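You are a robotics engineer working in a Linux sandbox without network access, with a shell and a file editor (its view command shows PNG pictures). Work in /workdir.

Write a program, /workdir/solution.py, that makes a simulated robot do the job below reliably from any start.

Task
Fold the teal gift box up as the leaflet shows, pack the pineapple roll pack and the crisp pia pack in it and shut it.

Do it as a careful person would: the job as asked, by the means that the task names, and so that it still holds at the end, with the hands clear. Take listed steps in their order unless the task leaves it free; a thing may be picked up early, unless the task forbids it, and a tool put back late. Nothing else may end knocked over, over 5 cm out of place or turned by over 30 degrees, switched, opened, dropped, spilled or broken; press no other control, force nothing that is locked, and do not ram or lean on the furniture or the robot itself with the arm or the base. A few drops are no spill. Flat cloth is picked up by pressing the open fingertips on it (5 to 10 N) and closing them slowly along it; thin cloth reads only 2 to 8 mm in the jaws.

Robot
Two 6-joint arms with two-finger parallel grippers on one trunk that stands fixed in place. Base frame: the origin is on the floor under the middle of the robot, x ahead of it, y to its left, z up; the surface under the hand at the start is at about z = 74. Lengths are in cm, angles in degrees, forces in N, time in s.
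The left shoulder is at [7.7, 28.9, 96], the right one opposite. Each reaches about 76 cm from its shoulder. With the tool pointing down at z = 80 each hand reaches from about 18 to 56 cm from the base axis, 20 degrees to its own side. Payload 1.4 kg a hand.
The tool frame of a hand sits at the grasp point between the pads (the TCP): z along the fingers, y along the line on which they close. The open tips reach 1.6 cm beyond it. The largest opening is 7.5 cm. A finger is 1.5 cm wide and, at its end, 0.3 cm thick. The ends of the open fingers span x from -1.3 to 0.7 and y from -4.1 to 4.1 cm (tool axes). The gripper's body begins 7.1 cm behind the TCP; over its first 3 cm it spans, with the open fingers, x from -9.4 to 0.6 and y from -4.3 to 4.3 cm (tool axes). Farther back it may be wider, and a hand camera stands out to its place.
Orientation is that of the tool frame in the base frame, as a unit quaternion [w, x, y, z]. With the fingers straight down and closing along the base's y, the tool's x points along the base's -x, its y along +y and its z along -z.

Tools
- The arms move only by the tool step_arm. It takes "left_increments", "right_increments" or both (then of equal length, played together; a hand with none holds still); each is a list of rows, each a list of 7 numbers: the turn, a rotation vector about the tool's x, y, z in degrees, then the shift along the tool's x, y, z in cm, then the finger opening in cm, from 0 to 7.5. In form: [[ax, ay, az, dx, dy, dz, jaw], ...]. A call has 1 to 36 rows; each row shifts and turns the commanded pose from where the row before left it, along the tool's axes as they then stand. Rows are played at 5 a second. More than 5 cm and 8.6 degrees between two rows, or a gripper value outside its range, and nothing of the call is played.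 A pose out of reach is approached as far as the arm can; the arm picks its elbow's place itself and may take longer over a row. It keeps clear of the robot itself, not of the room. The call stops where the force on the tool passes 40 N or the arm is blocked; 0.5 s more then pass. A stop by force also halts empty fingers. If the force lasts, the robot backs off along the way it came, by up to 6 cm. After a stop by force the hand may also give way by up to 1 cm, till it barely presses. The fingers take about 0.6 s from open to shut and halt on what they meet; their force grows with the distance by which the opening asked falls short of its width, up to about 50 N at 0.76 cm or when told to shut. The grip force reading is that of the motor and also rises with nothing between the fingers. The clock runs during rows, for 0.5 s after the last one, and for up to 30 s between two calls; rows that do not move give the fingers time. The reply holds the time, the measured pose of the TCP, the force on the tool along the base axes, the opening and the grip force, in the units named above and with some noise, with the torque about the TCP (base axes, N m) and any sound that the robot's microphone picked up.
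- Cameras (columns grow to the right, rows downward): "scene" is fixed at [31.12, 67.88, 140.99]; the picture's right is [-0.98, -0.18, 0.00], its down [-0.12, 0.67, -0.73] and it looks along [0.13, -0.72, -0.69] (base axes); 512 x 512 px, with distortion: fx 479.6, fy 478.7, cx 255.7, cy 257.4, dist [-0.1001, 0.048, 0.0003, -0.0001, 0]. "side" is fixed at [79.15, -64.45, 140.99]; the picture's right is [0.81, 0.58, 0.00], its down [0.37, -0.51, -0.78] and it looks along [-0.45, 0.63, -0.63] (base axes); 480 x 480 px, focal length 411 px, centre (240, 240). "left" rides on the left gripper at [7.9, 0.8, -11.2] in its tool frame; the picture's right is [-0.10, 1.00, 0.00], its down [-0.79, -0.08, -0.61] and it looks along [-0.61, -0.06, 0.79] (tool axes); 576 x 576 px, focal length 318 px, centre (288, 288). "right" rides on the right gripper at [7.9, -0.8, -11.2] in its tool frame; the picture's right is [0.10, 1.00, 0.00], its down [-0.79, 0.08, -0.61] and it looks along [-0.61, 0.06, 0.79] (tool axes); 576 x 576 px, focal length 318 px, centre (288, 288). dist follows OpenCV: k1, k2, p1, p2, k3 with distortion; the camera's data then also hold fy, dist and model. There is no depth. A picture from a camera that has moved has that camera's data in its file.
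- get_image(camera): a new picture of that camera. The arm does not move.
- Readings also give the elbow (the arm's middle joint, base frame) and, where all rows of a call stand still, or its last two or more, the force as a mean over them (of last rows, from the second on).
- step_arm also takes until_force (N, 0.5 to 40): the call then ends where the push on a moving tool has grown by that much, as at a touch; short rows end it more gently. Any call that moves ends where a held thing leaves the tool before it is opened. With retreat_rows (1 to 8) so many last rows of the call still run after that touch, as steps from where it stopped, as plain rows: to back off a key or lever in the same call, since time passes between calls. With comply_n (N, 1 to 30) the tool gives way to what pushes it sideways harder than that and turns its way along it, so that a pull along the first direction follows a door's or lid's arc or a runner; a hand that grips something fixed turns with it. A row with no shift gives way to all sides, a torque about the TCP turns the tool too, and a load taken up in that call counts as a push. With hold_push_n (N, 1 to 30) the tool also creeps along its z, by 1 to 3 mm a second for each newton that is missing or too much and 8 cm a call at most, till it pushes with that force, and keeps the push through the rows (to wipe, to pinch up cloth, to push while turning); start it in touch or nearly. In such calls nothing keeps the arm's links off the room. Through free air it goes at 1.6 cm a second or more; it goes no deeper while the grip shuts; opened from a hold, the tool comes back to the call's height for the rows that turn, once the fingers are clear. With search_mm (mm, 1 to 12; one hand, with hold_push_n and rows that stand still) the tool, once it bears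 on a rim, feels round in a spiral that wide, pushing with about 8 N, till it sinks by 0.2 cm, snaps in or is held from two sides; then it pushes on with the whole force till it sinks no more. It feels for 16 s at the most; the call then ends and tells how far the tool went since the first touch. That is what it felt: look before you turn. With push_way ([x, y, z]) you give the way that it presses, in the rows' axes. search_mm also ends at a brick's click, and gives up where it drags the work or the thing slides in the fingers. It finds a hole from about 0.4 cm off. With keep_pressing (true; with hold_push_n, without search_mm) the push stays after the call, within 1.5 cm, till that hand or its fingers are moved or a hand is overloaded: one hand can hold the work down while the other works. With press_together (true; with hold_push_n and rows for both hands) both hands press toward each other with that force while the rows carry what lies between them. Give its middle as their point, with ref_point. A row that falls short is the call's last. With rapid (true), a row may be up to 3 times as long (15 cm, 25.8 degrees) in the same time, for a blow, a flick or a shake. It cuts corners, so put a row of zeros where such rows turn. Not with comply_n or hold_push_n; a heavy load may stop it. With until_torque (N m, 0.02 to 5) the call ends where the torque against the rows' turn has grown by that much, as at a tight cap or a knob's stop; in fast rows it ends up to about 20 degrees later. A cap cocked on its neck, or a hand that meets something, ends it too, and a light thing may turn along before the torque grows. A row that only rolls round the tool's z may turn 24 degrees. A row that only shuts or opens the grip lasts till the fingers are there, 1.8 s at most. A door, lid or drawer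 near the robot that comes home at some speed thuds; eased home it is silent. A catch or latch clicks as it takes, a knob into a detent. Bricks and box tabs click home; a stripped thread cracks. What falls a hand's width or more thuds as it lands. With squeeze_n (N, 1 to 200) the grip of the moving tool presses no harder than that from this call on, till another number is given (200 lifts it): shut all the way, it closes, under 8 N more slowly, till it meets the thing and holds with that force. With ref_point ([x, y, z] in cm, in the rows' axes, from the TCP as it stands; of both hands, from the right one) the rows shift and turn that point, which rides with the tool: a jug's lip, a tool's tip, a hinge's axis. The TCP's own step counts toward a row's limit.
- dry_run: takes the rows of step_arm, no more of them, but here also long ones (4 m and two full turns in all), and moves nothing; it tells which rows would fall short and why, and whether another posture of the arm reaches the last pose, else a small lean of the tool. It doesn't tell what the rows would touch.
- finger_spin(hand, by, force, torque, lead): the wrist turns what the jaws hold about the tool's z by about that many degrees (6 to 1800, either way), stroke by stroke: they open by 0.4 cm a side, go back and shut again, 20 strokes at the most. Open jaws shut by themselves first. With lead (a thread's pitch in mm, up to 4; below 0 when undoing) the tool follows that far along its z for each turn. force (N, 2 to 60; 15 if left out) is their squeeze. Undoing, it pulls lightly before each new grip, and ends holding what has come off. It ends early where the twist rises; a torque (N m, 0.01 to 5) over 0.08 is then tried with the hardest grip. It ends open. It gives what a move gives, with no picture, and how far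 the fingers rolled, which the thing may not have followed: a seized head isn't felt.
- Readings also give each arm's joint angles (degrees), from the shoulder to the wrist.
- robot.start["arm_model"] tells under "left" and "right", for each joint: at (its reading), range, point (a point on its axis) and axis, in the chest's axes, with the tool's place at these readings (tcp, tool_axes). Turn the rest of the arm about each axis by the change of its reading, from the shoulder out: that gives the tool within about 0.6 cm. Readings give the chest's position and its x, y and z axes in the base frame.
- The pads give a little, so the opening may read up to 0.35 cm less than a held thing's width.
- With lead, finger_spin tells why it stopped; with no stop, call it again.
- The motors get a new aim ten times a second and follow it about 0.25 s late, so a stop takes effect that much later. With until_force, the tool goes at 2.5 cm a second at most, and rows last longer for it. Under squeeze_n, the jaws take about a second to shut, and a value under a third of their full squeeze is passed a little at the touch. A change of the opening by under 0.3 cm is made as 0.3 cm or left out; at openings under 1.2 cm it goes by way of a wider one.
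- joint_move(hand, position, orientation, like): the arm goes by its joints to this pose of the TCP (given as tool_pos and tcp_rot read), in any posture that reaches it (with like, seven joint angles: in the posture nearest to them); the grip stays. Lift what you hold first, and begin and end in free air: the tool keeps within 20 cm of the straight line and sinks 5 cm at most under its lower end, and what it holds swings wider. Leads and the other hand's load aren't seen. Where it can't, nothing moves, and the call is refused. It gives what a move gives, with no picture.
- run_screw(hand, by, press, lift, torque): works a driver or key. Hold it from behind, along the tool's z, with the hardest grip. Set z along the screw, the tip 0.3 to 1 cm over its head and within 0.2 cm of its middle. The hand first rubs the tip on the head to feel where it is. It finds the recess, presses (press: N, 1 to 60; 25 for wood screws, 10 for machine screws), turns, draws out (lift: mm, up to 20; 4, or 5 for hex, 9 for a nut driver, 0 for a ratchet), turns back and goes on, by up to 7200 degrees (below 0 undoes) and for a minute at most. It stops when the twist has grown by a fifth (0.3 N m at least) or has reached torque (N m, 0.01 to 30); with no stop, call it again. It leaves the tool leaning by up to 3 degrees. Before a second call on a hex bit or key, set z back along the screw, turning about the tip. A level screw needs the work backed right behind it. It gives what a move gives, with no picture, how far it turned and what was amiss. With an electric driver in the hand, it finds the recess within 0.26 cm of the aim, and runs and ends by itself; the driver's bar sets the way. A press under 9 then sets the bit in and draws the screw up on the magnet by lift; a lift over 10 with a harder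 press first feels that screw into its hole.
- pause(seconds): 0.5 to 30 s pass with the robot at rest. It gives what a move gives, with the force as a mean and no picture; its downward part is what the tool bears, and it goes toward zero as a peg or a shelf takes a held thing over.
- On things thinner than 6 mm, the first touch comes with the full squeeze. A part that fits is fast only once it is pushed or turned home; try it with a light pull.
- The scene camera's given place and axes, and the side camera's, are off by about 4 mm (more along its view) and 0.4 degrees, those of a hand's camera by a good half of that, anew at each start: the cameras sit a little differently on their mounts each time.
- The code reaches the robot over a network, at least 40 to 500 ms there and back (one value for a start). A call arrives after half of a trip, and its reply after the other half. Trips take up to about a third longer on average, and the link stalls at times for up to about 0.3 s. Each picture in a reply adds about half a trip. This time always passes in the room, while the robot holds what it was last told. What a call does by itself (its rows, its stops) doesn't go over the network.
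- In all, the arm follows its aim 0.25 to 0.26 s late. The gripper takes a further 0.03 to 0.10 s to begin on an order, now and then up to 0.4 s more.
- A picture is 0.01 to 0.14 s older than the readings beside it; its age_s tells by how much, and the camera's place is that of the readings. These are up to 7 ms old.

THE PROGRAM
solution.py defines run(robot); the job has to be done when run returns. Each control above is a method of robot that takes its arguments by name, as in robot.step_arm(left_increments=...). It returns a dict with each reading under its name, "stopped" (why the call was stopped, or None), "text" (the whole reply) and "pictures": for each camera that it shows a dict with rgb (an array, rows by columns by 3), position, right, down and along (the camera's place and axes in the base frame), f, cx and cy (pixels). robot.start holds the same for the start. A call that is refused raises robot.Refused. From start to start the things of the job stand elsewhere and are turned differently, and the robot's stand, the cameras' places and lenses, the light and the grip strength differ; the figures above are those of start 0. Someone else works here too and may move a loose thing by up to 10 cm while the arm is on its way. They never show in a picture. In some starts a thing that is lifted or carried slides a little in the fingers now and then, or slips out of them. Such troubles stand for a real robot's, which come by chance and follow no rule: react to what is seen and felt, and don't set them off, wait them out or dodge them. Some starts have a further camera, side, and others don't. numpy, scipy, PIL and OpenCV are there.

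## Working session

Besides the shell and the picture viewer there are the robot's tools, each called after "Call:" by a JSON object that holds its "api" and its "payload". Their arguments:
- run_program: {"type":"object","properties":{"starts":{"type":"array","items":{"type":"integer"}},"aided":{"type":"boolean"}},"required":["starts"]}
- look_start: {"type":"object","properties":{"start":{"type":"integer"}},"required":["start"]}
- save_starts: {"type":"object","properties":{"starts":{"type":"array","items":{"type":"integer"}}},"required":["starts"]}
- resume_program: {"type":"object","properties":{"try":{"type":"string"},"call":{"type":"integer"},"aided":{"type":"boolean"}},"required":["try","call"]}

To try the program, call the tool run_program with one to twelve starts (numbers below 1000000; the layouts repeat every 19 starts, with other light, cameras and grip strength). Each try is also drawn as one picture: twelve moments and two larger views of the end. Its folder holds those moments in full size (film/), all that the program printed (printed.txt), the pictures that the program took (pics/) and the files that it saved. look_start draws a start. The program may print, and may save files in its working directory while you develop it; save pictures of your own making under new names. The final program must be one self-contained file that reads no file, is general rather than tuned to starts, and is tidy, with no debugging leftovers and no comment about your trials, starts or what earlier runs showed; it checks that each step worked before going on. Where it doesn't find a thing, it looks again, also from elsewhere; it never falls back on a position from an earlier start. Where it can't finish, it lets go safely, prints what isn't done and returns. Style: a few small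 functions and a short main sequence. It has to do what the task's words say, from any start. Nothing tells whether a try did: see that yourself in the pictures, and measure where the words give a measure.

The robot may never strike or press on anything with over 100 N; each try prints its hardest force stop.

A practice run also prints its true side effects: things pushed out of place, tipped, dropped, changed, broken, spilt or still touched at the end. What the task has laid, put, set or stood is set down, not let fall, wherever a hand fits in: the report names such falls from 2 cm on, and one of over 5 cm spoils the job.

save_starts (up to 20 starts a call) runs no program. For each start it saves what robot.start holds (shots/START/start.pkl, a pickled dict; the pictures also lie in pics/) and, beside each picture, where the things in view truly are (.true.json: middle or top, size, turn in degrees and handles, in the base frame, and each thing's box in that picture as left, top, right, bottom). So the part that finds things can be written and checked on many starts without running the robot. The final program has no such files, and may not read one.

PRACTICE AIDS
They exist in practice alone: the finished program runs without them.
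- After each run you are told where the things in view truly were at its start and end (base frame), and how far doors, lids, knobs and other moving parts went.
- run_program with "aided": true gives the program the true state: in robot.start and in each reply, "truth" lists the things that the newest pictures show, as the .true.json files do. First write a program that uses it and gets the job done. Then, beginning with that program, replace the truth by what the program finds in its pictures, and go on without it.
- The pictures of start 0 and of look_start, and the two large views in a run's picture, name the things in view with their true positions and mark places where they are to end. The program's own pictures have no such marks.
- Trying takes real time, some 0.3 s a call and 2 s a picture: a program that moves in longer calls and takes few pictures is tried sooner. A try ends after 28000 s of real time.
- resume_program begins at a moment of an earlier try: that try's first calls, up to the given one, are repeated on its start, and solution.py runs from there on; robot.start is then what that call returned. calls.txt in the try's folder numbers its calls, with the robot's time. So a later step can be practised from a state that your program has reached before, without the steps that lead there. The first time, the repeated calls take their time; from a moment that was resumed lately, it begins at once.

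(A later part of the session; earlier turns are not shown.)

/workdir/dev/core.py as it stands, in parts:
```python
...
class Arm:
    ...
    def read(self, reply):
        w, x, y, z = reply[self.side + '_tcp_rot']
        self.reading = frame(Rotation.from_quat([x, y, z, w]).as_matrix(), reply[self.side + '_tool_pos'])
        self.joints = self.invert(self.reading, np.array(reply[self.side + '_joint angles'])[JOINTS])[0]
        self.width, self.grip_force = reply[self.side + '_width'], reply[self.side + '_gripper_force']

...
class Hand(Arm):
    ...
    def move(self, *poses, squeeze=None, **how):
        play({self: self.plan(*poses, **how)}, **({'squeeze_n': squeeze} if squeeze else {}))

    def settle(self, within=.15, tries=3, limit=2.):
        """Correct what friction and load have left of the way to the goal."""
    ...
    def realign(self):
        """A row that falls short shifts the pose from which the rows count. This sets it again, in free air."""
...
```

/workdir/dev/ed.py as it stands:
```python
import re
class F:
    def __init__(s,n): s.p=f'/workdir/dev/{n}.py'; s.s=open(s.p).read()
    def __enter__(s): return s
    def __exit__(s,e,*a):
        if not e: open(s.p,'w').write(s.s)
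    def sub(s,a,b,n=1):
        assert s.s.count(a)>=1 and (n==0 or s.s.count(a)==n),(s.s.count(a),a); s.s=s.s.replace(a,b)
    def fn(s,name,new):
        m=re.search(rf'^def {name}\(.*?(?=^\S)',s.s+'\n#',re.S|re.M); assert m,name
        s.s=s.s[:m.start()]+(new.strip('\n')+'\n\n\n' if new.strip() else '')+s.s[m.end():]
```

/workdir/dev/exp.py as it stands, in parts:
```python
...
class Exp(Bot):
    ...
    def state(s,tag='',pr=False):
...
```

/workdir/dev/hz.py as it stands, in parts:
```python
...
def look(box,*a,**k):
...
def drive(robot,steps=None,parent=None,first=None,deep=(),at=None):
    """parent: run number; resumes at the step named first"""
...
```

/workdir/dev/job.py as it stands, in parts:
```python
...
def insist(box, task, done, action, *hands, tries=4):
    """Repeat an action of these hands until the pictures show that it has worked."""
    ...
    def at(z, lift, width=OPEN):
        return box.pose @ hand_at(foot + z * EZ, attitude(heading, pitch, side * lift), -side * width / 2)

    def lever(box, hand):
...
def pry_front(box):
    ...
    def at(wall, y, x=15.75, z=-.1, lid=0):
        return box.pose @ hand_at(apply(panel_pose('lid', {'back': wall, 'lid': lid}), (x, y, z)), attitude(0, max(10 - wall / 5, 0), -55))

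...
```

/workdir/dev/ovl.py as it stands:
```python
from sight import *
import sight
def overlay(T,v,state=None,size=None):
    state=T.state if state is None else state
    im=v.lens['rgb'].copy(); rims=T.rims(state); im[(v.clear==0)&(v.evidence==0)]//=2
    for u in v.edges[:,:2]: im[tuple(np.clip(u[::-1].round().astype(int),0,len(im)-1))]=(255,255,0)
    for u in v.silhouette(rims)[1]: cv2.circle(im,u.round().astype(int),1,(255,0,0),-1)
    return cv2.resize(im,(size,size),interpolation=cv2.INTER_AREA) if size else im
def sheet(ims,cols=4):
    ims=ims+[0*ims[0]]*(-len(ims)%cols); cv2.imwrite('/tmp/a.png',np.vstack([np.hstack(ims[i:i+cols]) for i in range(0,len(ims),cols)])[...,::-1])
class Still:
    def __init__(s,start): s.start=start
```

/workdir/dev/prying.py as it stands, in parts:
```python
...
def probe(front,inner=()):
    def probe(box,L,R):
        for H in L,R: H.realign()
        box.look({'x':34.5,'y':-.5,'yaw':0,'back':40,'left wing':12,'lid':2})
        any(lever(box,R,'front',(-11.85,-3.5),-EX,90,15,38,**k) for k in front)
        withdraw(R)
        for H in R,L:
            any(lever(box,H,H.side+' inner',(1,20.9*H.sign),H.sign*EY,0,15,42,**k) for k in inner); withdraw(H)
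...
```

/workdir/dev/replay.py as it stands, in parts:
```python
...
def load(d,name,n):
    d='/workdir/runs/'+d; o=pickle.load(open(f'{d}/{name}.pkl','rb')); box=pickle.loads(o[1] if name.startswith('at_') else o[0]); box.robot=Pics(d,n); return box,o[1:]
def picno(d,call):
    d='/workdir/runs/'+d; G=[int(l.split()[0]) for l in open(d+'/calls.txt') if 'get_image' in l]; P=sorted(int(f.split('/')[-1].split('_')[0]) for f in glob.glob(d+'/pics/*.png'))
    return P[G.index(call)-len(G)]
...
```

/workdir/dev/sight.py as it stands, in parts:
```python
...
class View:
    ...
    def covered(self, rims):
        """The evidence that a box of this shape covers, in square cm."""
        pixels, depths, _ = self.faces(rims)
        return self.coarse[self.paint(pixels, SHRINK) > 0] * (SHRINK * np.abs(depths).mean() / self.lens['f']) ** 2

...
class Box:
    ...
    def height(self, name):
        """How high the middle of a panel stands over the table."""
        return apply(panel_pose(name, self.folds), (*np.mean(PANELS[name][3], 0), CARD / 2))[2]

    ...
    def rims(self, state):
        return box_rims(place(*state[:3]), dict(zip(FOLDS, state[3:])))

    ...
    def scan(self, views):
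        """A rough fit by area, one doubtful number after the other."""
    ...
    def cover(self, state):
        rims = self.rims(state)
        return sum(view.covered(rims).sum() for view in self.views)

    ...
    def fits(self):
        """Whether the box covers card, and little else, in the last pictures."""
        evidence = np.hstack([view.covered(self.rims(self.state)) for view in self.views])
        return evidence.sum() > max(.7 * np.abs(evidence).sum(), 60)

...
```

Call:
{"api": "resume_program", "payload": {"try": "172_start187", "call": 157}}

```text
start 187: the program ran to its end; ended at 382 s after 123 calls; force stops 0; side effects: none; picture: runs/176_start187/film.png
truly, at the start (base frame, cm): teal gift box middle [29.3, 4.9, 74.1], turned -99.0 degrees; pineapple roll pack middle [49.7, 23.1, 74.9], turned 147.0 degrees; teal gift box inside top [29.7, 4.9, 74.3], turned -99.0 degrees; crisp pia pack middle [43.3, -23.2, 74.9], turned 15.0 degrees; teal gift box right wall top middle [27.1, -9.7, 74.1], turned to 0.0 degrees (shut 90.0, open 0.0); teal gift box right outer wall middle [27.6, -6.3, 74.1], turned to -0.0 degrees (shut 90.0, open 0.0); teal gift box right back ear middle [36.5, -6.9, 74.1], turned to 0.0 degrees (shut 90.0, open 0.0); teal gift box right inner wall middle [26.6, -13.0, 74.1], turned to 0.0 degrees (shut 90.0, open 0.0); teal gift box right lid wing middle [45.6, -7.1, 74.1], turned to 0.0 degrees (shut 90.0, open 0.0); teal gift box right front ear middle [19.0, -4.3, 74.1], turned to -0.0 degrees (shut 90.0, open 0.0); teal gift box back wall middle [38.2, 3.6, 74.1], turned to -0.0 degrees (shut 90.0, open 0.0); teal gift box lid middle [46.9, 2.3, 74.1], turned to -0.0 degrees (shut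 90.0, open 0.0); teal gift box front wall middle [20.5, 6.3, 74.1], turned to 0.0 degrees (shut 90.0, open 0.0); teal gift box left back ear middle [39.6, 14.1, 74.1], turned to 0.0 degrees (shut 90.0, open 0.0); teal gift box tuck flap middle [55.2, 1.1, 74.1], turned to -0.0 degrees (shut 90.0, open 0.0); teal gift box left outer wall middle [31.0, 16.2, 74.1], turned to -0.0 degrees (shut 90.0, open 0.0)
truly, at the end (base frame, cm): teal gift box middle [33.9, -0.6, 74.2], turned -89.0 degrees; pineapple roll pack middle [37.2, 39.7, 74.9], turned 180.0 degrees; teal gift box inside top [34.3, -0.6, 74.3], turned -89.0 degrees; crisp pia pack middle [37.5, -39.6, 74.9], turned 0.0 degrees; teal gift box left inner wall middle [33.7, 17.4, 75.0], turned to 16.5 degrees (shut 90.0, open 0.0); teal gift box right inner wall middle [34.2, -18.7, 74.2], turned to -0.7 degrees (shut 90.0, open 0.0); teal gift box right wall top middle [34.1, -15.4, 74.2], turned to 0.8 degrees (shut 90.0, open 0.0); teal gift box left wall top middle [33.8, 14.2, 74.2], turned to 0.3 degrees (shut 90.0, open 0.0); teal gift box left lid wing middle [48.6, 9.0, 82.2], turned to 13.5 degrees (shut 90.0, open 0.0); teal gift box right outer wall middle [34.1, -12.0, 74.1], turned to 0.0 degrees (shut 90.0, open 0.0); teal gift box right lid wing middle [49.1, -9.9, 81.8], turned to 0.0 degrees (shut 90.0, open 0.0); teal gift box right back ear middle [42.2, -11.1, 76.0], turned to 0.0 degrees (shut 90.0, open 0.0); teal gift box left outer wall middle [33.8, 10.8, 74.2], turned to -0.0 degrees (shut 90.0, open 0.0); teal gift box left back ear middle [42.0, 10.1, 76.0], turned to 0.1 degrees (shut 90.0, open 0.0); teal gift box right front ear middle [25.2, -11.3, 74.2], turned to 0.7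 degrees (shut 90.0, open 0.0); teal gift box left front ear middle [25.0, 9.9, 74.2], turned to 0.2 degrees (shut 90.0, open 0.0)
truly, parts that move: teal gift box right wall top turns from 90 (shut) to 0 (open) degrees: 0 at the start, 0 to 2 on the way, 0.8 at the end; teal gift box right outer wall turns from 90 (shut) to 0 (open) degrees: -0 at the start, -0.1 to -0 on the way, 0 at the end; teal gift box right back ear turns from 90 (shut) to 0 (open) degrees: 0 at the start, 0 to 0 on the way, 0 at the end; teal gift box right inner wall turns from 90 (shut) to 0 (open) degrees: 0 at the start, -0.7 to 1.7 on the way, -0.7 at the end; teal gift box right lid wing turns from 90 (shut) to 0 (open) degrees: 0 at the start, 0 to 0 on the way, 0 at the end; teal gift box right front ear turns from 90 (shut) to 0 (open) degrees: -0 at the start, -0 to 0.8 on the way, 0.7 at the end; teal gift box back wall turns from 90 (shut) to 0 (open) degrees: -0 at the start, -0 to 41.7 on the way, 39.6 at the end; teal gift box lid turns from 90 (shut) to 0 (open) degrees: -0 at the start, -0 to 0.6 on the way, 0.1 at the end
front {'dx': 0.3, 'dl': 2, 'swing': 0.5, 'first': -1.5, 'last': 1.5, 'sq': (4, 8)} (3.63, 4.3) (0.0, 0.2) 3
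front {'dx': 0.2, 'dl': 1, 'swing': 0.5, 'first': -1.5, 'last': 1.5, 'sq': (4, 8)} (4.74, 2.2) (0.0, 20.5) 3
front {'dx': 0.2, 'dl': 0.4, 'swing': 0.5, 'first': -1.5, 'last': 1.5, 'sq': (4, 8)} (4.96, 2.6) (0.0, 2.9) 3
front {'dx': 0.2, 'dl': 0, 'swing': 0.5, 'first': -1.5, 'last': 1.5, 'sq': (4, 8)} (4.55, 3.9) (0.0, 41.4) 3
right inner {'dx': 0.2, 'dl': 3, 'swing': 0.5, 'first': -1.5, 'last': 1.5, 'sq': (4, 8)} (6.47, 6.2) (2.41, 0.1) 16
left inner {'dx': 0.2, 'dl': 3, 'swing': 0.5, 'first': -1.5, 'last': 1.5, 'sq': (4, 8)} (4.11, 0.0) (0.0, 0.0) -6
left inner {'dx': 0.2, 'dl': 2, 'swing': 0.5, 'first': -1.5, 'last': 1.5, 'sq': (4, 8)} (6.1, 6.1) (5.88, 4.4) 12
```

```bash
cd /workdir; grep -E "^#|F \[.* (1[5-9]|[23][0-9])\.\]" runs/176_start187/log.txt | cut -c1-150; sed -n 466,510p dev/job.py
```

```text
#157  [35.1 -0.8  0.2] d q0.88 B=40 LW=15
#162  [35.  -0.6  0.3] d q0.91 B=41 LW=15
  170 231.4  R at [-9.7 -4.1 -0.1] err [-0.6 -0.6 -0.4] w 7.44/0.1 F [-7.  0. 30.] gap 6.5
  171 234.2  R at [-8.  -3.9  0.2] err [ 0.8 -0.4 -0.3] w 3.63/4.3 F [-2.  0. 24.] gap 6.6
  172 237.7  R at [-5.6 -3.9 -0.1] err [ 2.4 -0.4 -2.5] w 0.00/0.2 F [-1. -2. 19.] gap 5.3
#174  [34.9 -0.6  0.4] d q0.91 B=41 LW=15
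#179  [34.8 -0.5  0.3] d q0.92 B=41 LW=16
  187 253.8  R at [-9.5 -4.1 -0.1] err [-0.5 -0.6 -0.4] w 7.44/0.2 F [-8.  1. 31.] gap 6.6
  188 256.0  R at [-8.2 -3.9  0.2] err [ 0.4 -0.4 -0.3] w 4.74/2.2 F [-1. -1. 24.] gap 6.6
  189 259.5  R at [-5.4 -4.  -0.1] err [ 2.5 -0.4 -2.5] w 0.00/20.5 F [-1. -2. 18.] gap 5.1
#191  [34.7 -0.5  0.3] d q0.91 B=41 LW=16
#196  [34.6 -0.5  0.3] d q0.92 B=41 LW=16
  204 275.5  R at [-9.4 -4.3 -0.1] err [-0.4 -0.8 -0.4] w 7.44/0.0 F [-9.  2. 30.] gap 6.6
  205 277.6  R at [-8.3 -4.   0.2] err [ 0.3 -0.5 -0.2] w 4.96/2.6 F [-2. -1. 27.] gap 6.5
  206 281.2  R at [-5.4 -4.  -0.1] err [ 2.5 -0.5 -2.4] w 0.00/2.9 F [-1. -2. 20.] gap 4.9
#208  [34.5 -0.4  0.3] d q0.91 B=41 LW=16
#213  [34.5 -0.4  0.2] d q0.92 B=41 LW=16
  221 296.9  R at [-9.5 -4.3 -0.1] err [-0.5 -0.8 -0.3] w 7.40/0.1 F [-9.  2. 30.] gap 6.6
  222 299.2  R at [-8.2 -4.1  0.2] err [ 0.5 -0.6 -0.2] w 4.55/3.9 F [-2. -0. 25.] gap 6.5
  223 302.8  R at [-5.4 -4.1 -0.1] err [ 2.4 -0.6 -2.4] w 0.00/41.4 F [-1. -1. 19.] gap 4.9
#225  [34.4 -0.4  0.2] d q0.91 B=41 LW=16
#231  [34.3 -0.5  0.1] d q0.90 B=41 LW=16
  236 319.6  R at [ -0.2 -18.2  -0.2] err [-1.2 -0.1 -0.6] w 7.44/0.1 F [-1. -3. 26.] gap 6.5
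  237 322.2  R at [  0.1 -17.5   0.1] err [-0.9  0.2 -0.5] w 6.47/6.2 F [ 0. -4. 24.] gap 5.8
  238 325.9  R at [  0.3 -14.7   0.7] err [-0.7  2.  -2. ] w 2.41/0.1 F [-0. -1. 22.] gap 5.8
#240  [37.8 -0.7 10.2] d q0.44 B=40 RI=16? LW=15
#246  [37.  -0.8  8.8] d q0.33 B=37 RI=16 LW=15
  253 346.9  L at [ 0.1 18.5 -0.1] err [-1.   0.3 -0.5] w 7.44/0.1 F [-2.  3. 29.] gap 5.6
  254 349.3  L at [ 0.4 16.7  0.2] err [-0.4 -1.  -0.4] w 4.11/0.0 F [-1.  3. 25.] gap 5.4
  255 353.0  L at [ 0.5 14.2 -0.1] err [-0.1 -2.5 -2.8] w 0.00/0.0 F [-2.  1. 19.] gap 6.2
#257  [34.5 -0.5  0.8] d q0.88 B=39 LI=-6 RI=14 LW=15
#262  [34.5 -0.5  0.9] d q0.87 B=39 LI=-6 RI=13 LW=15
  269 367.8  L at [-0.1 18.3 -0.1] err [-1.1  0.2 -0.4] w 7.44/0.0 F [ 1.  3. 29.] gap 5.8
  270 370.5  L at [ 0.2 17.5  0.2] err [-0.8 -0.2 -0.3] w 6.10/6.1 F [-0.  5. 27.] gap 5.2
  271 374.2  L at [ 0.2 15.9  1.9] err [-0.7 -0.8 -0.7] w 5.88/4.4 F [-2.  3. 27.] gap 8.0
#273  [34.5 -0.6  0.8] d q0.88 B=39 LI=12 RT=-4 RI=13 LW=14

def roll_side(box, hand, helper):
    """Sweep a side up, or catch it if it has sprung back, roll it over the ears between the fingers, and latch it."""
    def at(*stop):
        return side_pose(box, hand, *stop)

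    def follow(way, step):
        hand.move(*[at(*stop) for stop in way], jaw=[stop[3] for stop in way], push=[(0, -hand.sign * stop[4], stop[5]) for stop in way], step=step)
        if hand.lag() > 2:
            raise Trouble('the side has jammed')

    hold_lid(box, helper, 88 if box.fixed else 81)
    if not box.fixed:
        nudge_front(box, hand)
        insist(box, 'push the front wall upright', lambda: box['front'] > 83, nudge_front, hand, tries=2)
    if box[hand.side + ' top'] + box[hand.side + ' inner'] < 65:
        hand.move(moved(at(22.3, 9, 45), x=-3), at(22.3, 5, 45), at(22.3, .9, 45), jaw=0, squeeze=200)
        hand.settle(.2, 2)
        hand.move(at(21.5, .45, 45), at(20.3, .45, 45), at(19.6, 1.1, 45), at(18.6, 1.8, 45), step=.5)
        follow(SIDE_RISE, 1)
        box.look(of_side(hand, {'outer': 88, 'top': 10, 'inner': 32}))
    else:
        hand.move(moved(at(12, 14, 45, OPEN), x=-3), jaw=OPEN, squeeze=200)
        follow(SIDE_CATCH, 1)
    lean_lid(box, helper, 90)
    follow(SIDE_ROLL, .7)
    hand.settle(.3, 1)
    box.look(of_side(hand, LATCHED))
    for squeeze, lean in (32, 15), (30, 20), (26, 24), (40, 26):
        if hand.clicks < 2:
            press_tabs(box, hand, squeeze, lean)
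    withdraw(hand)
    let_slip(box, helper)
    box.look(of_side(hand, LATCHED if hand.clicks else SPRUNG))


def fold_sides(box, left, right):
    for hand, helper in (left, right), (right, left):
        carry(box, left, 42.5, (2.2, 6))
        hand.clicks = helper.clicks = 0
        insist(box, f'latch the {hand.side} side', lambda: hand.clicks > 1, roll_side, hand, helper)
        box.fix(of_side(hand, LATCHED))
    box.fix({'front': 89.5, 'back': 89.6})
```

```bash
cd /workdir; cat > /tmp/v.py <<'EOF'
import sys; sys.path.insert(0,'/workdir/dev')
from replay import *
d='176_start187'
print(open(f'/workdir/runs/{d}/calls.txt').read().split('\n')[:3])
G=[int(l.split()[0]) for l in open(f'/workdir/runs/{d}/calls.txt') if 'get_image' in l]; print(G[-24:])
n=picno(d,G[-20])
box,(a,k)=load(d,'pre240',n); print(box.state[:3],a,k)
f=Box.fit
def fit(s,*a): print('scan',s.scan(a[0])[:3]); f(s,*a); print('fit',s.state[:3],s.fits(),s.cover(s.state),[(v.camera,round(v.covered(s.rims(s.state)).sum())) for v in s.views])
Box.fit=fit
s0=box.state.copy()
box.look(*a,**k); print(box.state[:3],box.cover(s0))
cv2.imwrite('/tmp/a.png',np.hstack([cv2.resize(overlay(box,v),(480,480)) for v in box.views]))
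EOF
dev/py /tmp/v.py
```

```text
['1 3.8 s step_arm', '2 4.0 s get_image', '3 4.2 s get_image']
[234, 235, 236, 237, 243, 244, 245, 246, 249, 250, 251, 252, 260, 261, 262, 263, 265, 266, 267, 268, 276, 277, 278, 279]
[34.34 -0.46  0.15] ({'right inner': 14},) {}
scan [37.94 -1.3   4.95]
fit [37.16 -0.94  8.57] False 947.8710837738862 [('scene', 358), ('right', 158), ('left', 307), ('side', 126)]
scan [38.66 -1.64  8.55]
fit [37.81 -0.7  10.25] False 982.9680950444008 [('scene', 370), ('right', 167), ('left', 314), ('side', 133)]
[37.81 -0.7  10.25] 671.1384845923795
```

View /tmp/a.png

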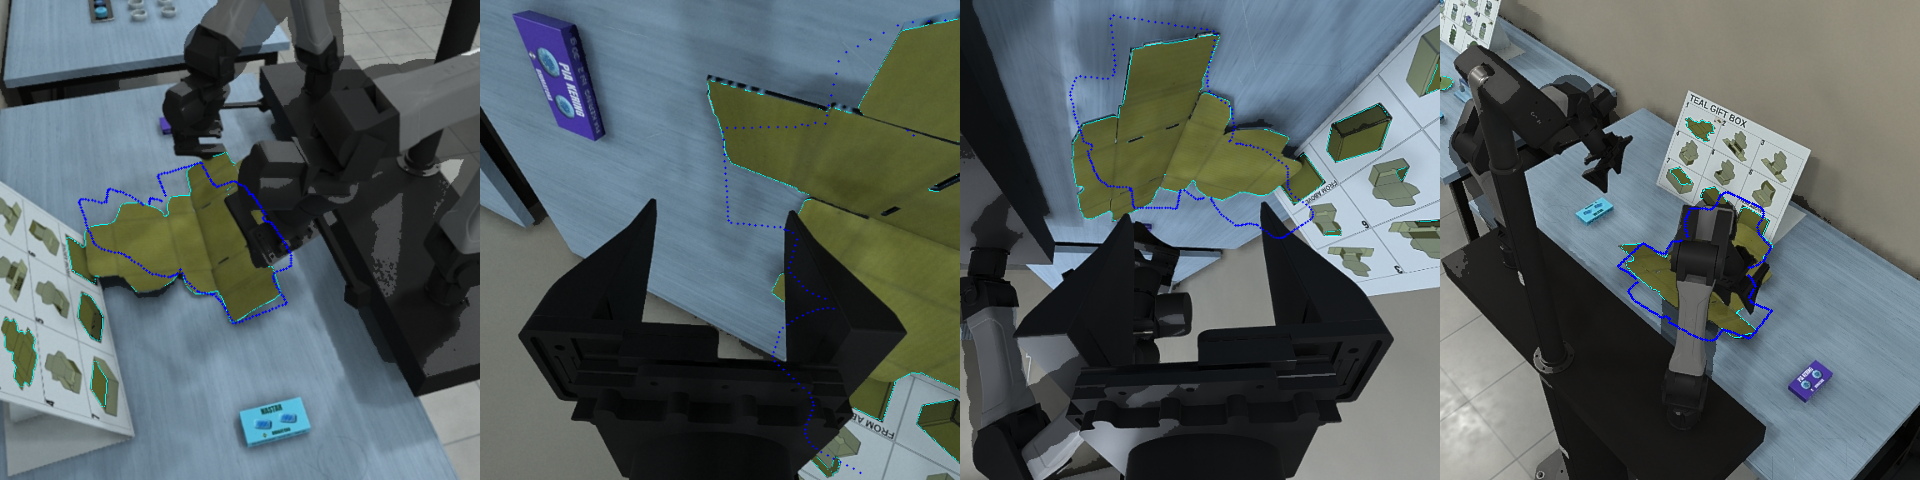

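```bash
cd /workdir; grep -H " tilt " runs/1[0-7]*_start*/log.txt | grep -E "lever|lift" | awk '{print $1,$2}' | head; cat > solution.py <<'EOF'
import sys; sys.path.insert(0,'/workdir/dev')
import hz, prying
def run(robot): hz.drive(robot,prying.probe([dict(dx=.2,swing=.25),dict(dx=.2,dl=-1),dict(dx=.2,dl=-2)],[dict(dl=-4),dict(dl=-3),dict(dl=-2),dict(dl=-1)]),parent='173',at=155)
EOF
```

```text
(no output)
```

Call:
{"api": "resume_program", "payload": {"try": "172_start187", "call": 157}}

```text
start 187: the program ran to its end; ended at 341 s after 90 calls; force stops 0; side effects: none; picture: runs/177_start187/film.png
truly, at the start (base frame, cm): teal gift box middle [29.3, 4.9, 74.1], turned -99.0 degrees; pineapple roll pack middle [49.7, 23.1, 74.9], turned 147.0 degrees; teal gift box inside top [29.7, 4.9, 74.3], turned -99.0 degrees; crisp pia pack middle [43.3, -23.2, 74.9], turned 15.0 degrees; teal gift box right wall top middle [27.1, -9.7, 74.1], turned to 0.0 degrees (shut 90.0, open 0.0); teal gift box right outer wall middle [27.6, -6.3, 74.1], turned to -0.0 degrees (shut 90.0, open 0.0); teal gift box right back ear middle [36.5, -6.9, 74.1], turned to 0.0 degrees (shut 90.0, open 0.0); teal gift box right inner wall middle [26.6, -13.0, 74.1], turned to 0.0 degrees (shut 90.0, open 0.0); teal gift box right lid wing middle [45.6, -7.1, 74.1], turned to 0.0 degrees (shut 90.0, open 0.0); teal gift box right front ear middle [19.0, -4.3, 74.1], turned to -0.0 degrees (shut 90.0, open 0.0); teal gift box back wall middle [38.2, 3.6, 74.1], turned to -0.0 degrees (shut 90.0, open 0.0); teal gift box lid middle [46.9, 2.3, 74.1], turned to -0.0 degrees (shut 90.0, open 0.0); teal gift box front wall middle [20.5, 6.3, 74.1], turned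 to 0.0 degrees (shut 90.0, open 0.0); teal gift box left back ear middle [39.6, 14.1, 74.1], turned to 0.0 degrees (shut 90.0, open 0.0); teal gift box tuck flap middle [55.2, 1.1, 74.1], turned to -0.0 degrees (shut 90.0, open 0.0); teal gift box left outer wall middle [31.0, 16.2, 74.1], turned to -0.0 degrees (shut 90.0, open 0.0)
truly, at the end (base frame, cm): teal gift box middle [34.2, -0.6, 74.2], turned -90.0 degrees; pineapple roll pack middle [37.2, 39.7, 74.9], turned 180.0 degrees; teal gift box inside top [34.6, -0.6, 74.3], turned -90.0 degrees; crisp pia pack middle [37.5, -39.6, 74.9], turned 0.0 degrees; teal gift box right inner wall middle [34.2, -18.6, 74.9], turned to 14.2 degrees (shut 90.0, open 0.0); teal gift box left inner wall middle [34.2, 17.4, 74.9], turned to 15.0 degrees (shut 90.0, open 0.0); teal gift box right wall top middle [34.2, -15.4, 74.2], turned to 0.0 degrees (shut 90.0, open 0.0); teal gift box left wall top middle [34.2, 14.2, 74.1], turned to 0.0 degrees (shut 90.0, open 0.0); teal gift box right lid wing middle [49.1, -10.1, 82.0], turned to 0.0 degrees (shut 90.0, open 0.0); teal gift box right outer wall middle [34.2, -12.0, 74.2], turned to 0.0 degrees (shut 90.0, open 0.0); teal gift box left lid wing middle [48.8, 8.8, 82.4], turned to 13.5 degrees (shut 90.0, open 0.0); teal gift box right back ear middle [42.3, -11.2, 76.0], turned to 0.0 degrees (shut 90.0, open 0.0); teal gift box left outer wall middle [34.2, 10.8, 74.2], turned to -0.0 degrees (shut 90.0, open 0.0); teal gift box left back ear middle [42.3, 10.0, 76.1], turned to 0.1 degrees (shut 90.0, open 0.0); teal gift box right front ear middle [25.4, -11.2, 74.6], turned to 0.8 degrees (shut 90.0, open 0.0); teal gift box left front ear middle [25.4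, 10.0, 74.5], turned to 0.3 degrees (shut 90.0, open 0.0)
truly, parts that move: teal gift box right wall top turns from 90 (shut) to 0 (open) degrees: 0 at the start, -0.1 to 2.3 on the way, 0 at the end; teal gift box right outer wall turns from 90 (shut) to 0 (open) degrees: -0 at the start, -0.1 to -0 on the way, 0 at the end; teal gift box right back ear turns from 90 (shut) to 0 (open) degrees: 0 at the start, 0 to 0 on the way, 0 at the end; teal gift box right inner wall turns from 90 (shut) to 0 (open) degrees: 0 at the start, 0 to 39.1 on the way, 14.2 at the end; teal gift box right lid wing turns from 90 (shut) to 0 (open) degrees: 0 at the start, 0 to 0 on the way, 0 at the end; teal gift box right front ear turns from 90 (shut) to 0 (open) degrees: -0 at the start, -0 to 0.8 on the way, 0.8 at the end; teal gift box back wall turns from 90 (shut) to 0 (open) degrees: -0 at the start, -0 to 41.7 on the way, 40.6 at the end; teal gift box lid turns from 90 (shut) to 0 (open) degrees: -0 at the start, -0 to 0.6 on the way, 0.4 at the end
front {'dx': 0.2, 'dl': 0, 'swing': 0.25, 'first': -1.5, 'last': 1.5, 'sq': (4, 8)} (4.88, 5.5) (0.0, 0.0) 3
front {'dx': 0.2, 'dl': -1, 'swing': 0.5, 'first': -1.5, 'last': 1.5, 'sq': (4, 8)} (5.37, 4.9) (0.0, 28.8) 3
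front {'dx': 0.2, 'dl': -2, 'swing': 0.5, 'first': -1.5, 'last': 1.5, 'sq': (4, 8)} (6.7, 6.5) (4.22, 0.1) 10
right inner {'dx': 0, 'dl': -4, 'swing': 0.5, 'first': -1.5, 'last': 1.5, 'sq': (4, 8)} (5.92, 20.8) (5.77, 3.6) 14
left inner {'dx': 0, 'dl': -4, 'swing': 0.5, 'first': -1.5, 'last': 1.5, 'sq': (4, 8)} (5.88, 15.2) (5.74, 3.9) 14
```

```bash
cd /workdir && cp dev/merged_172.py solution.py && sed -n 195,300p dev/job.py && cat /tmp/probe_pry.py && cat dev/prying.py
```

```text
    def skim(hand, pose, y):
        """A fingertip that is pushed ahead would dig in, so it goes a little higher."""
        way = (peg(hand, pose, y, 0) - hand.goal)[:2, 3]
        ahead = way @ hand.goal[:2, 2] / np.linalg.norm(way) / np.linalg.norm(hand.goal[:2, 2])
        return hand.plan(peg(hand, pose, y, lift[hand] + .35 * max(ahead, 0)), step=.7)

    play({hand: hand.plan(peg(hand, box.pose, 11, 8), jaw=0, rest=3) for hand in hands})
    box.look()
    start, lift = box.pose, dict.fromkeys(hands, -.2)
    goal = place(np.clip(min(apply(start, [(12.2, 8.7, 0), (12.2, -8.7, 0)])[:, 0]) - 12.7, 28.5, 35), 0, 0)
    play({hand: hand.plan(peg(hand, start, 11, 6), peg(hand, start, 11, 1.2))
          + hand.plan(peg(hand, start, 11, -.5), step=.4, rest=3) for hand in hands})
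    for hand in hands:
        hand.level(TABLE)
    length = max(gap(peg(hand, start, 8.7, 0), peg(hand, goal, 8.7, 0))[0] for hand in hands)
    for stop in [(start, 9.9)] + [(blend(start, goal, share), 8.7) for share in np.linspace(0, 1 + .5 / length, int(length / 1.5) + 2)]:
        play({hand: skim(hand, *stop) for hand in hands})
        for hand in hands:
            lift[hand] = max(lift[hand] + .8 * (TABLE + .12 - hand.tip()[2]) + .2 * max(hand.lag() - 1.2, 0), -.6)
    play({hand: hand.plan(peg(hand, goal, 9.5, .8), peg(hand, goal, 10.5, 8), rest=3) for hand in hands})
    withdraw(*hands)
    box.look(dict(x=goal[0, 3], y=0, yaw=0))


def pry(box, hand, flap, edge, out, heading, pitch, top, least):
    """Lift a flat flap to a height: one finger stands behind its crease while the other draws its edge up."""
    side, foot = np.sign(turn(EZ, heading) @ EY @ out), np.array([*edge, CARD]) + out * (.7 - OPEN)
    pitch = easiest(hand, pitch + np.arange(0, 16, 5),
                    lambda pitch: [box.pose @ hand_at(foot, attitude(heading, pitch, side * lift), -side * 3.4) for lift in (-6, top)])

    def at(z, lift, width=OPEN):
        return box.pose @ hand_at(foot + z * EZ, attitude(heading, pitch, side * lift), -side * width / 2)

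    def lever(box, hand):
        hand.move(at(7, -1.5), jaw=OPEN, squeeze=200, rest=3)
        box.look()
        hand.move(at(5, -1.5), at(1.2, -1.5))
        hand.settle()
        hand.move(at(.1, -1.5), at(0, -1.5), push=[-3 * EZ, -25 * EZ], step=.5)
        hand.move(at(0, 1.5, 6.8), push=-25 * EZ, jaw=0, swing=.5, squeeze=4)
        hand.move(at(0, top, 6.7), push=-25 * EZ, swing=3, squeeze=8)
        hand.move(at(.2, top, 6.6), at(2, top), at(8, top / 2), jaw=OPEN, squeeze=200, rest=3)
        box.look({flap: max(box[flap], 14)})

    insist(box, f'lift the {flap} flap', lambda: box.height(flap) > least, lever, hand, tries=6)
    withdraw(hand)


def pry_front(box):
    hand = box.hands['left' if box['yaw'] > 4 else 'right']
    crowded = hand.sign * box['y'] < -4
    if crowded:
        hand.other.move(sided(hand.other, (30, 42, TABLE + 21), 0, 15), step=4, rest=3)
    pry(box, hand, 'front', (-11.85, 3.5 * hand.sign), -EX, -90 * hand.sign, 15, 38, 1.7)
    if crowded:
        withdraw(hand.other)


def set_up(box, left, right):
    """Bring the blank within reach. If its front may then overhang the table, that is lifted first."""
    box.look(creep=0)
    if box['x'] > 37:
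        pry_front(box)
    insist(box, 'slide the blank into place', lambda: 27.5 < box['x'] < 36.3 and abs(box['y']) < 2.5 and abs(box['yaw']) < 7,
           shift_blank, left, right, tries=6)


def lift_back(box, hand, helper):
    """Slip a finger under the raised wing and lift the lid, and the back wall with it, while the helper holds the base."""
    def at(wall, y, x=15.75, z=-.1, lid=0):
        return box.pose @ hand_at(apply(panel_pose('lid', {'back': wall, 'lid': lid}), (x, y, z)), attitude(0, max(10 - wall / 5, 0), -55))

    def hold(z):
        return box.pose @ hand_at((-1.8, -4, z), attitude(80, 30))

    helper.move(hold(7), hold(1.3), jaw=6)
    helper.settle(.4, 1)
    helper.move(hold(0), push=-3 * EZ, step=.3)
    helper.move(hold(.2), push=-13 * EZ, rest=3)
    box.look()
    hand.move(at(0, 13.2, 16.25, 7.3), at(0, 13.2, 16.25, 1.3), jaw=0)
    hand.move(at(0, 13, 16.25, .4), step=.5)
    hand.settle()
    hand.move(at(0, 11, 16.25, .4), at(0, 9.8, 16.25, 1.15), at(0, 8.5, 15.95, .85), at(0, 7.2, z=.45), push=-2 * EY, step=.5)
    walls = 8, 15, 22, 32, 42, 55, 68, 80, 92
    forces = [turn(EY, -wall) @ EZ * (crease(16, wall) + 9 * np.cos(np.radians(wall))) / 9.9 - 2 * EY for wall in walls]
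    hand.move(*[at(wall, 6.8, lid=wall / 7) for wall in walls], push=forces, step=1)
    hand.settle(.6, 1)
    hand.move(at(75, 6.8), at(55, 7), at(38, 7.3), at(36, 10, z=-.85), at(36, 14, z=-.85))
    helper.move(hold(.6), hold(7))
    withdraw(hand, helper)
    box.look({'back': 40, 'left wing': 20})


def lid_grip(hand, pose, wall, y=5.8, off=0., slant=63):
    return pose @ panel_pose('lid', {'back': wall}) @ pinch(hand, 17.2, y, slant, off)


def carry(box, hand, x, within=(1.3, 5)):
    """Slide the box by its lid until it stands square at this distance before the robot. A new try allows for the last one's miss."""
    def at(pose, wall, *where):
        return hand_at(apply(lid_grip(hand, pose, wall, *where), TIP), lid_grip(hand, pose, max(wall, 60), slant=58 if x > 40 else 66)[:3, :3])

    def slide(box, hand):
        wall = box['back'] + .45 * box['lid']
        lift = .09 * max(60 - wall, 0)
import sys; sys.path.insert(0,'/workdir/dev')
import hz, job
from job import *
def probe(box,L,R):
    for H in L,R: H.realign()
    box.look({'x':34.5,'y':-.5,'yaw':0,'back':40,'left wing':12,'lid':2})
    o=Arm.order
    def order(s):
        r=s.room(s.aim+s.drag+s.trim)
        if r<0: box.robot.log('   room',round(r,2))
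        return o(s)
    Arm.order=order
    ins=job.insist
    job.insist=lambda *a,**k: ins(*a,**{**k,'tries':2})
    pry_front(box)
def run(robot): hz.drive(robot,[probe],parent='173',at=155,deep=('lever:233','lever:234'))
import hz, job
from job import *
def lever(box,hand,flap,edge,out,heading,pitch,top,dx=0,dl=0,swing=.5,first=-1.5,last=1.5,sq=(4,8),force=25,peek=False):
    side, foot = np.sign(turn(EZ, heading) @ EY @ out), np.array([*edge, CARD]) + out * (.7+dx - OPEN)
    def at(z, lift, width=OPEN):
        return box.pose @ hand_at(foot + z * EZ, attitude(heading, pitch, side * (lift+dl)), -side * width / 2)
    hand.move(at(7, first), jaw=OPEN, squeeze=200, rest=3)
    box.look()
    hand.move(at(5, first), at(1.2, first))
    hand.settle()
    hand.move(at(.1, first), at(0, first), push=[-3 * EZ, -force * EZ], step=.5)
    hand.move(at(0, last, 6.8), push=-force * EZ, jaw=0, swing=swing, squeeze=sq[0]); w=hand.width,hand.grip_force
    hand.move(at(0, top, 6.7), push=-force * EZ, swing=3, squeeze=sq[1]); w2=hand.width,hand.grip_force
    hand.move(at(.2, top, 6.6), at(2, top), at(8, top / 2), jaw=OPEN, squeeze=200, rest=3)
    box.look({flap: max(box[flap], 14)})
    print(flap,dict(dx=dx,dl=dl,swing=swing,first=first,last=last,sq=sq),w,w2,round(box[flap]))
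    return box[flap]>7
def probe(front,inner=()):
    def probe(box,L,R):
        for H in L,R: H.realign()
        box.look({'x':34.5,'y':-.5,'yaw':0,'back':40,'left wing':12,'lid':2})
        any(lever(box,R,'front',(-11.85,-3.5),-EX,90,15,38,**k) for k in front)
        withdraw(R)
        for H in R,L:
            any(lever(box,H,H.side+' inner',(1,20.9*H.sign),H.sign*EY,0,15,42,**k) for k in inner); withdraw(H)
    return [probe]
```

View /tmp/s172.png

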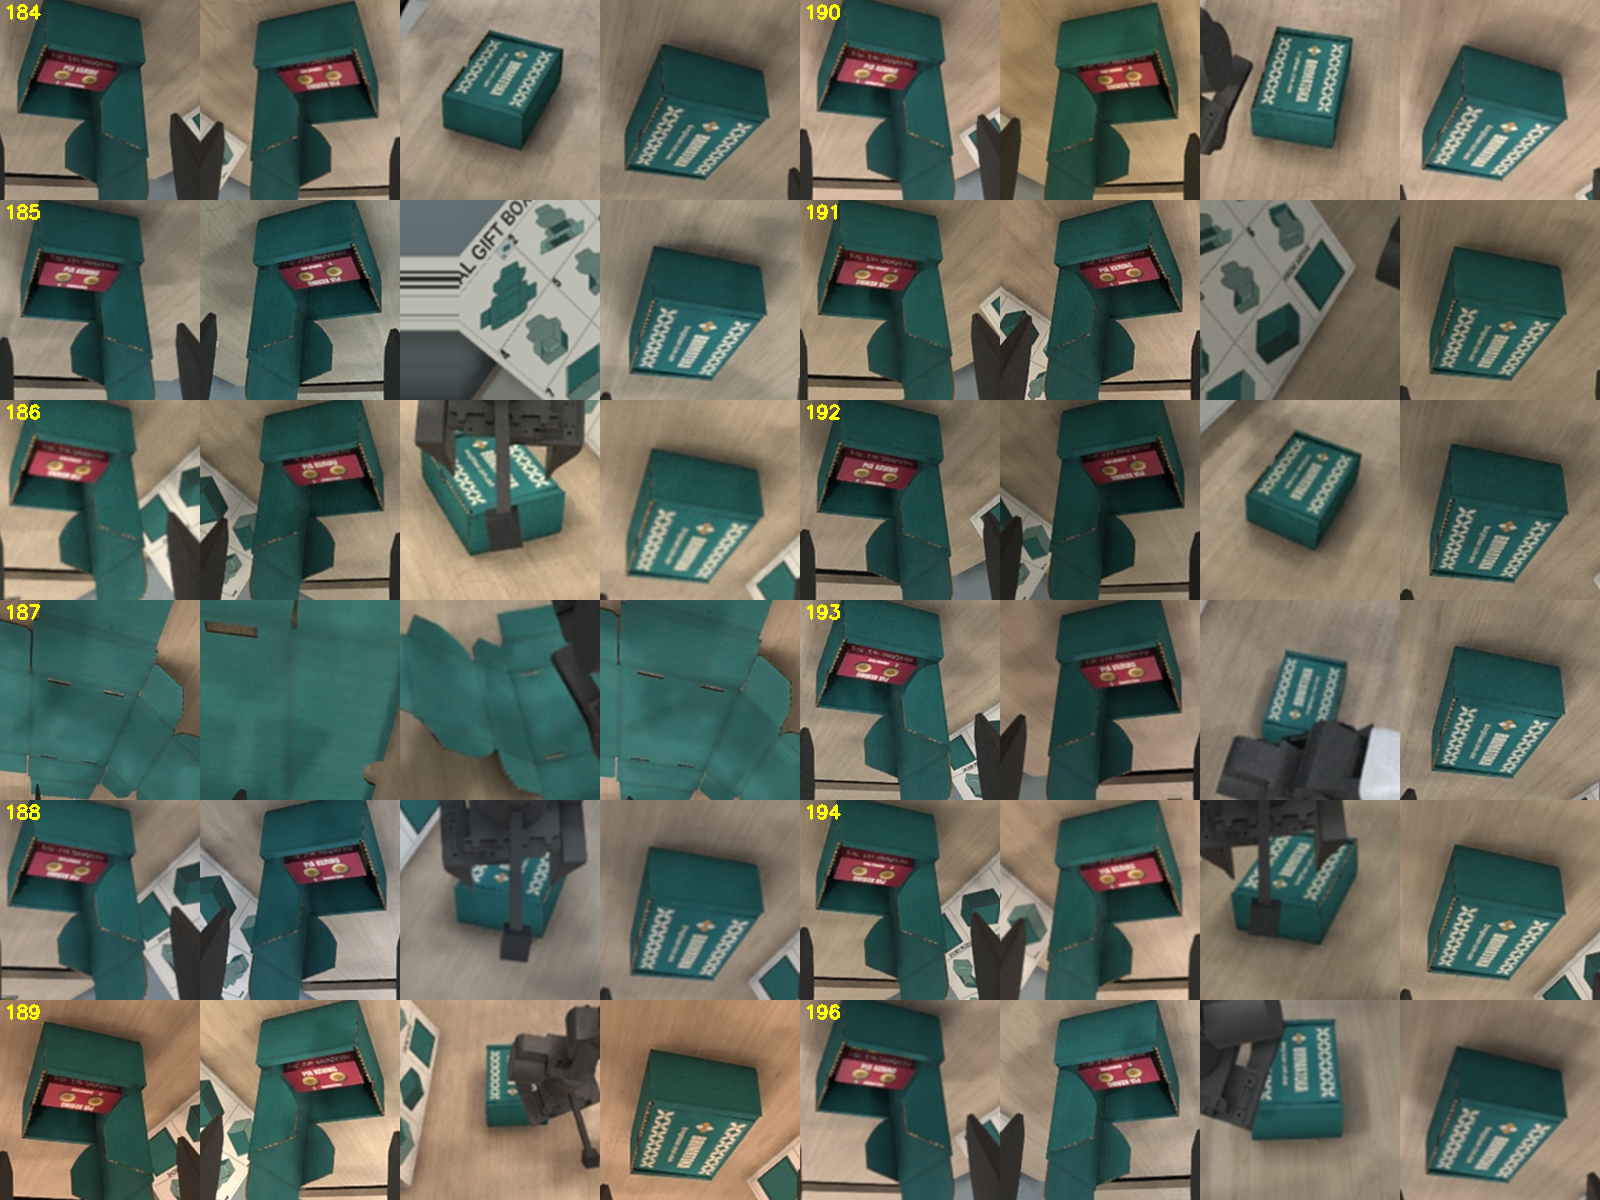

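```bash
cd /workdir && cat > /tmp/e.py <<'E'
import sys; sys.path.insert(0,'/workdir/dev')
from ed import *
with F('job') as f:
    f.sub('''    def lever(box, hand):
        hand.move(at(7, -1.5), jaw=OPEN, squeeze=200, rest=3)
        box.look()
        hand.move(at(5, -1.5), at(1.2, -1.5))
        hand.settle()
        hand.move(at(.1, -1.5), at(0, -1.5), push=[-3 * EZ, -25 * EZ], step=.5)
        hand.move(at(0, 1.5, 6.8), push=-25 * EZ, jaw=0, swing=.5, squeeze=4)
        hand.move(at(0, top, 6.7), push=-25 * EZ, swing=3, squeeze=8)
''','''    def lever(box, hand):
        """Fingers that shut far have slid over the edge: the next try sets the outer one deeper."""
        nonlocal lean
        hand.move(at(7, lean), jaw=OPEN, squeeze=200, rest=3)
        box.look()
        hand.move(at(5, lean), at(1.2, lean))
        hand.settle()
        hand.move(at(.1, lean), at(0, lean), push=[-3 * EZ, -25 * EZ], step=.5)
        hand.move(at(0, lean + 3, 6.8), push=-25 * EZ, jaw=0, swing=.5, squeeze=4)
        hand.move(at(0, top, 6.7), push=-25 * EZ, swing=3, squeeze=8)
        if hand.width < 3.5:
            lean = max(lean - 2, -6)
''')
    f.sub('''    insist(box, f'lift the {flap} flap',''','''    lean = -1.5
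    insist(box, f'lift the {flap} flap',''')
E
python3 /tmp/e.py && cat > solution.py <<'E'
import sys; sys.path.insert(0,'/workdir/dev')
import hz, job
from job import *
def probe(box,L,R):
    for H in L,R: H.realign()
    box.look({'x':34.5,'y':-.5,'yaw':0,'back':40,'left wing':12,'lid':2})
    look=box.look
    def lk(*a,**k):
        r=look(*a,**k); print('front',round(box['front']),round(box.height('front'),2),round(box['x'],2),round(box['y'],2),round(box['yaw'],1)); return r
    box.look=lk
    pry_front(box)
def run(robot): hz.drive(robot,[probe],parent='173',at=155)
E
sed -n 219,250p dev/job.py
```

```text
def pry(box, hand, flap, edge, out, heading, pitch, top, least):
    """Lift a flat flap to a height: one finger stands behind its crease while the other draws its edge up."""
    side, foot = np.sign(turn(EZ, heading) @ EY @ out), np.array([*edge, CARD]) + out * (.7 - OPEN)
    pitch = easiest(hand, pitch + np.arange(0, 16, 5),
                    lambda pitch: [box.pose @ hand_at(foot, attitude(heading, pitch, side * lift), -side * 3.4) for lift in (-6, top)])

    def at(z, lift, width=OPEN):
        return box.pose @ hand_at(foot + z * EZ, attitude(heading, pitch, side * lift), -side * width / 2)

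    def lever(box, hand):
        """Fingers that shut far have slid over the edge: the next try sets the outer one deeper."""
        nonlocal lean
        hand.move(at(7, lean), jaw=OPEN, squeeze=200, rest=3)
        box.look()
        hand.move(at(5, lean), at(1.2, lean))
        hand.settle()
        hand.move(at(.1, lean), at(0, lean), push=[-3 * EZ, -25 * EZ], step=.5)
        hand.move(at(0, lean + 3, 6.8), push=-25 * EZ, jaw=0, swing=.5, squeeze=4)
        hand.move(at(0, top, 6.7), push=-25 * EZ, swing=3, squeeze=8)
        if hand.width < 3.5:
            lean = max(lean - 2, -6)
        hand.move(at(.2, top, 6.6), at(2, top), at(8, top / 2), jaw=OPEN, squeeze=200, rest=3)
        box.look({flap: max(box[flap], 14)})

    lean = -1.5
    insist(box, f'lift the {flap} flap', lambda: box.height(flap) > least, lever, hand, tries=6)
    withdraw(hand)


def pry_front(box):
    hand = box.hands['left' if box['yaw'] > 4 else 'right']
    crowded = hand.sign * box['y'] < -4
```

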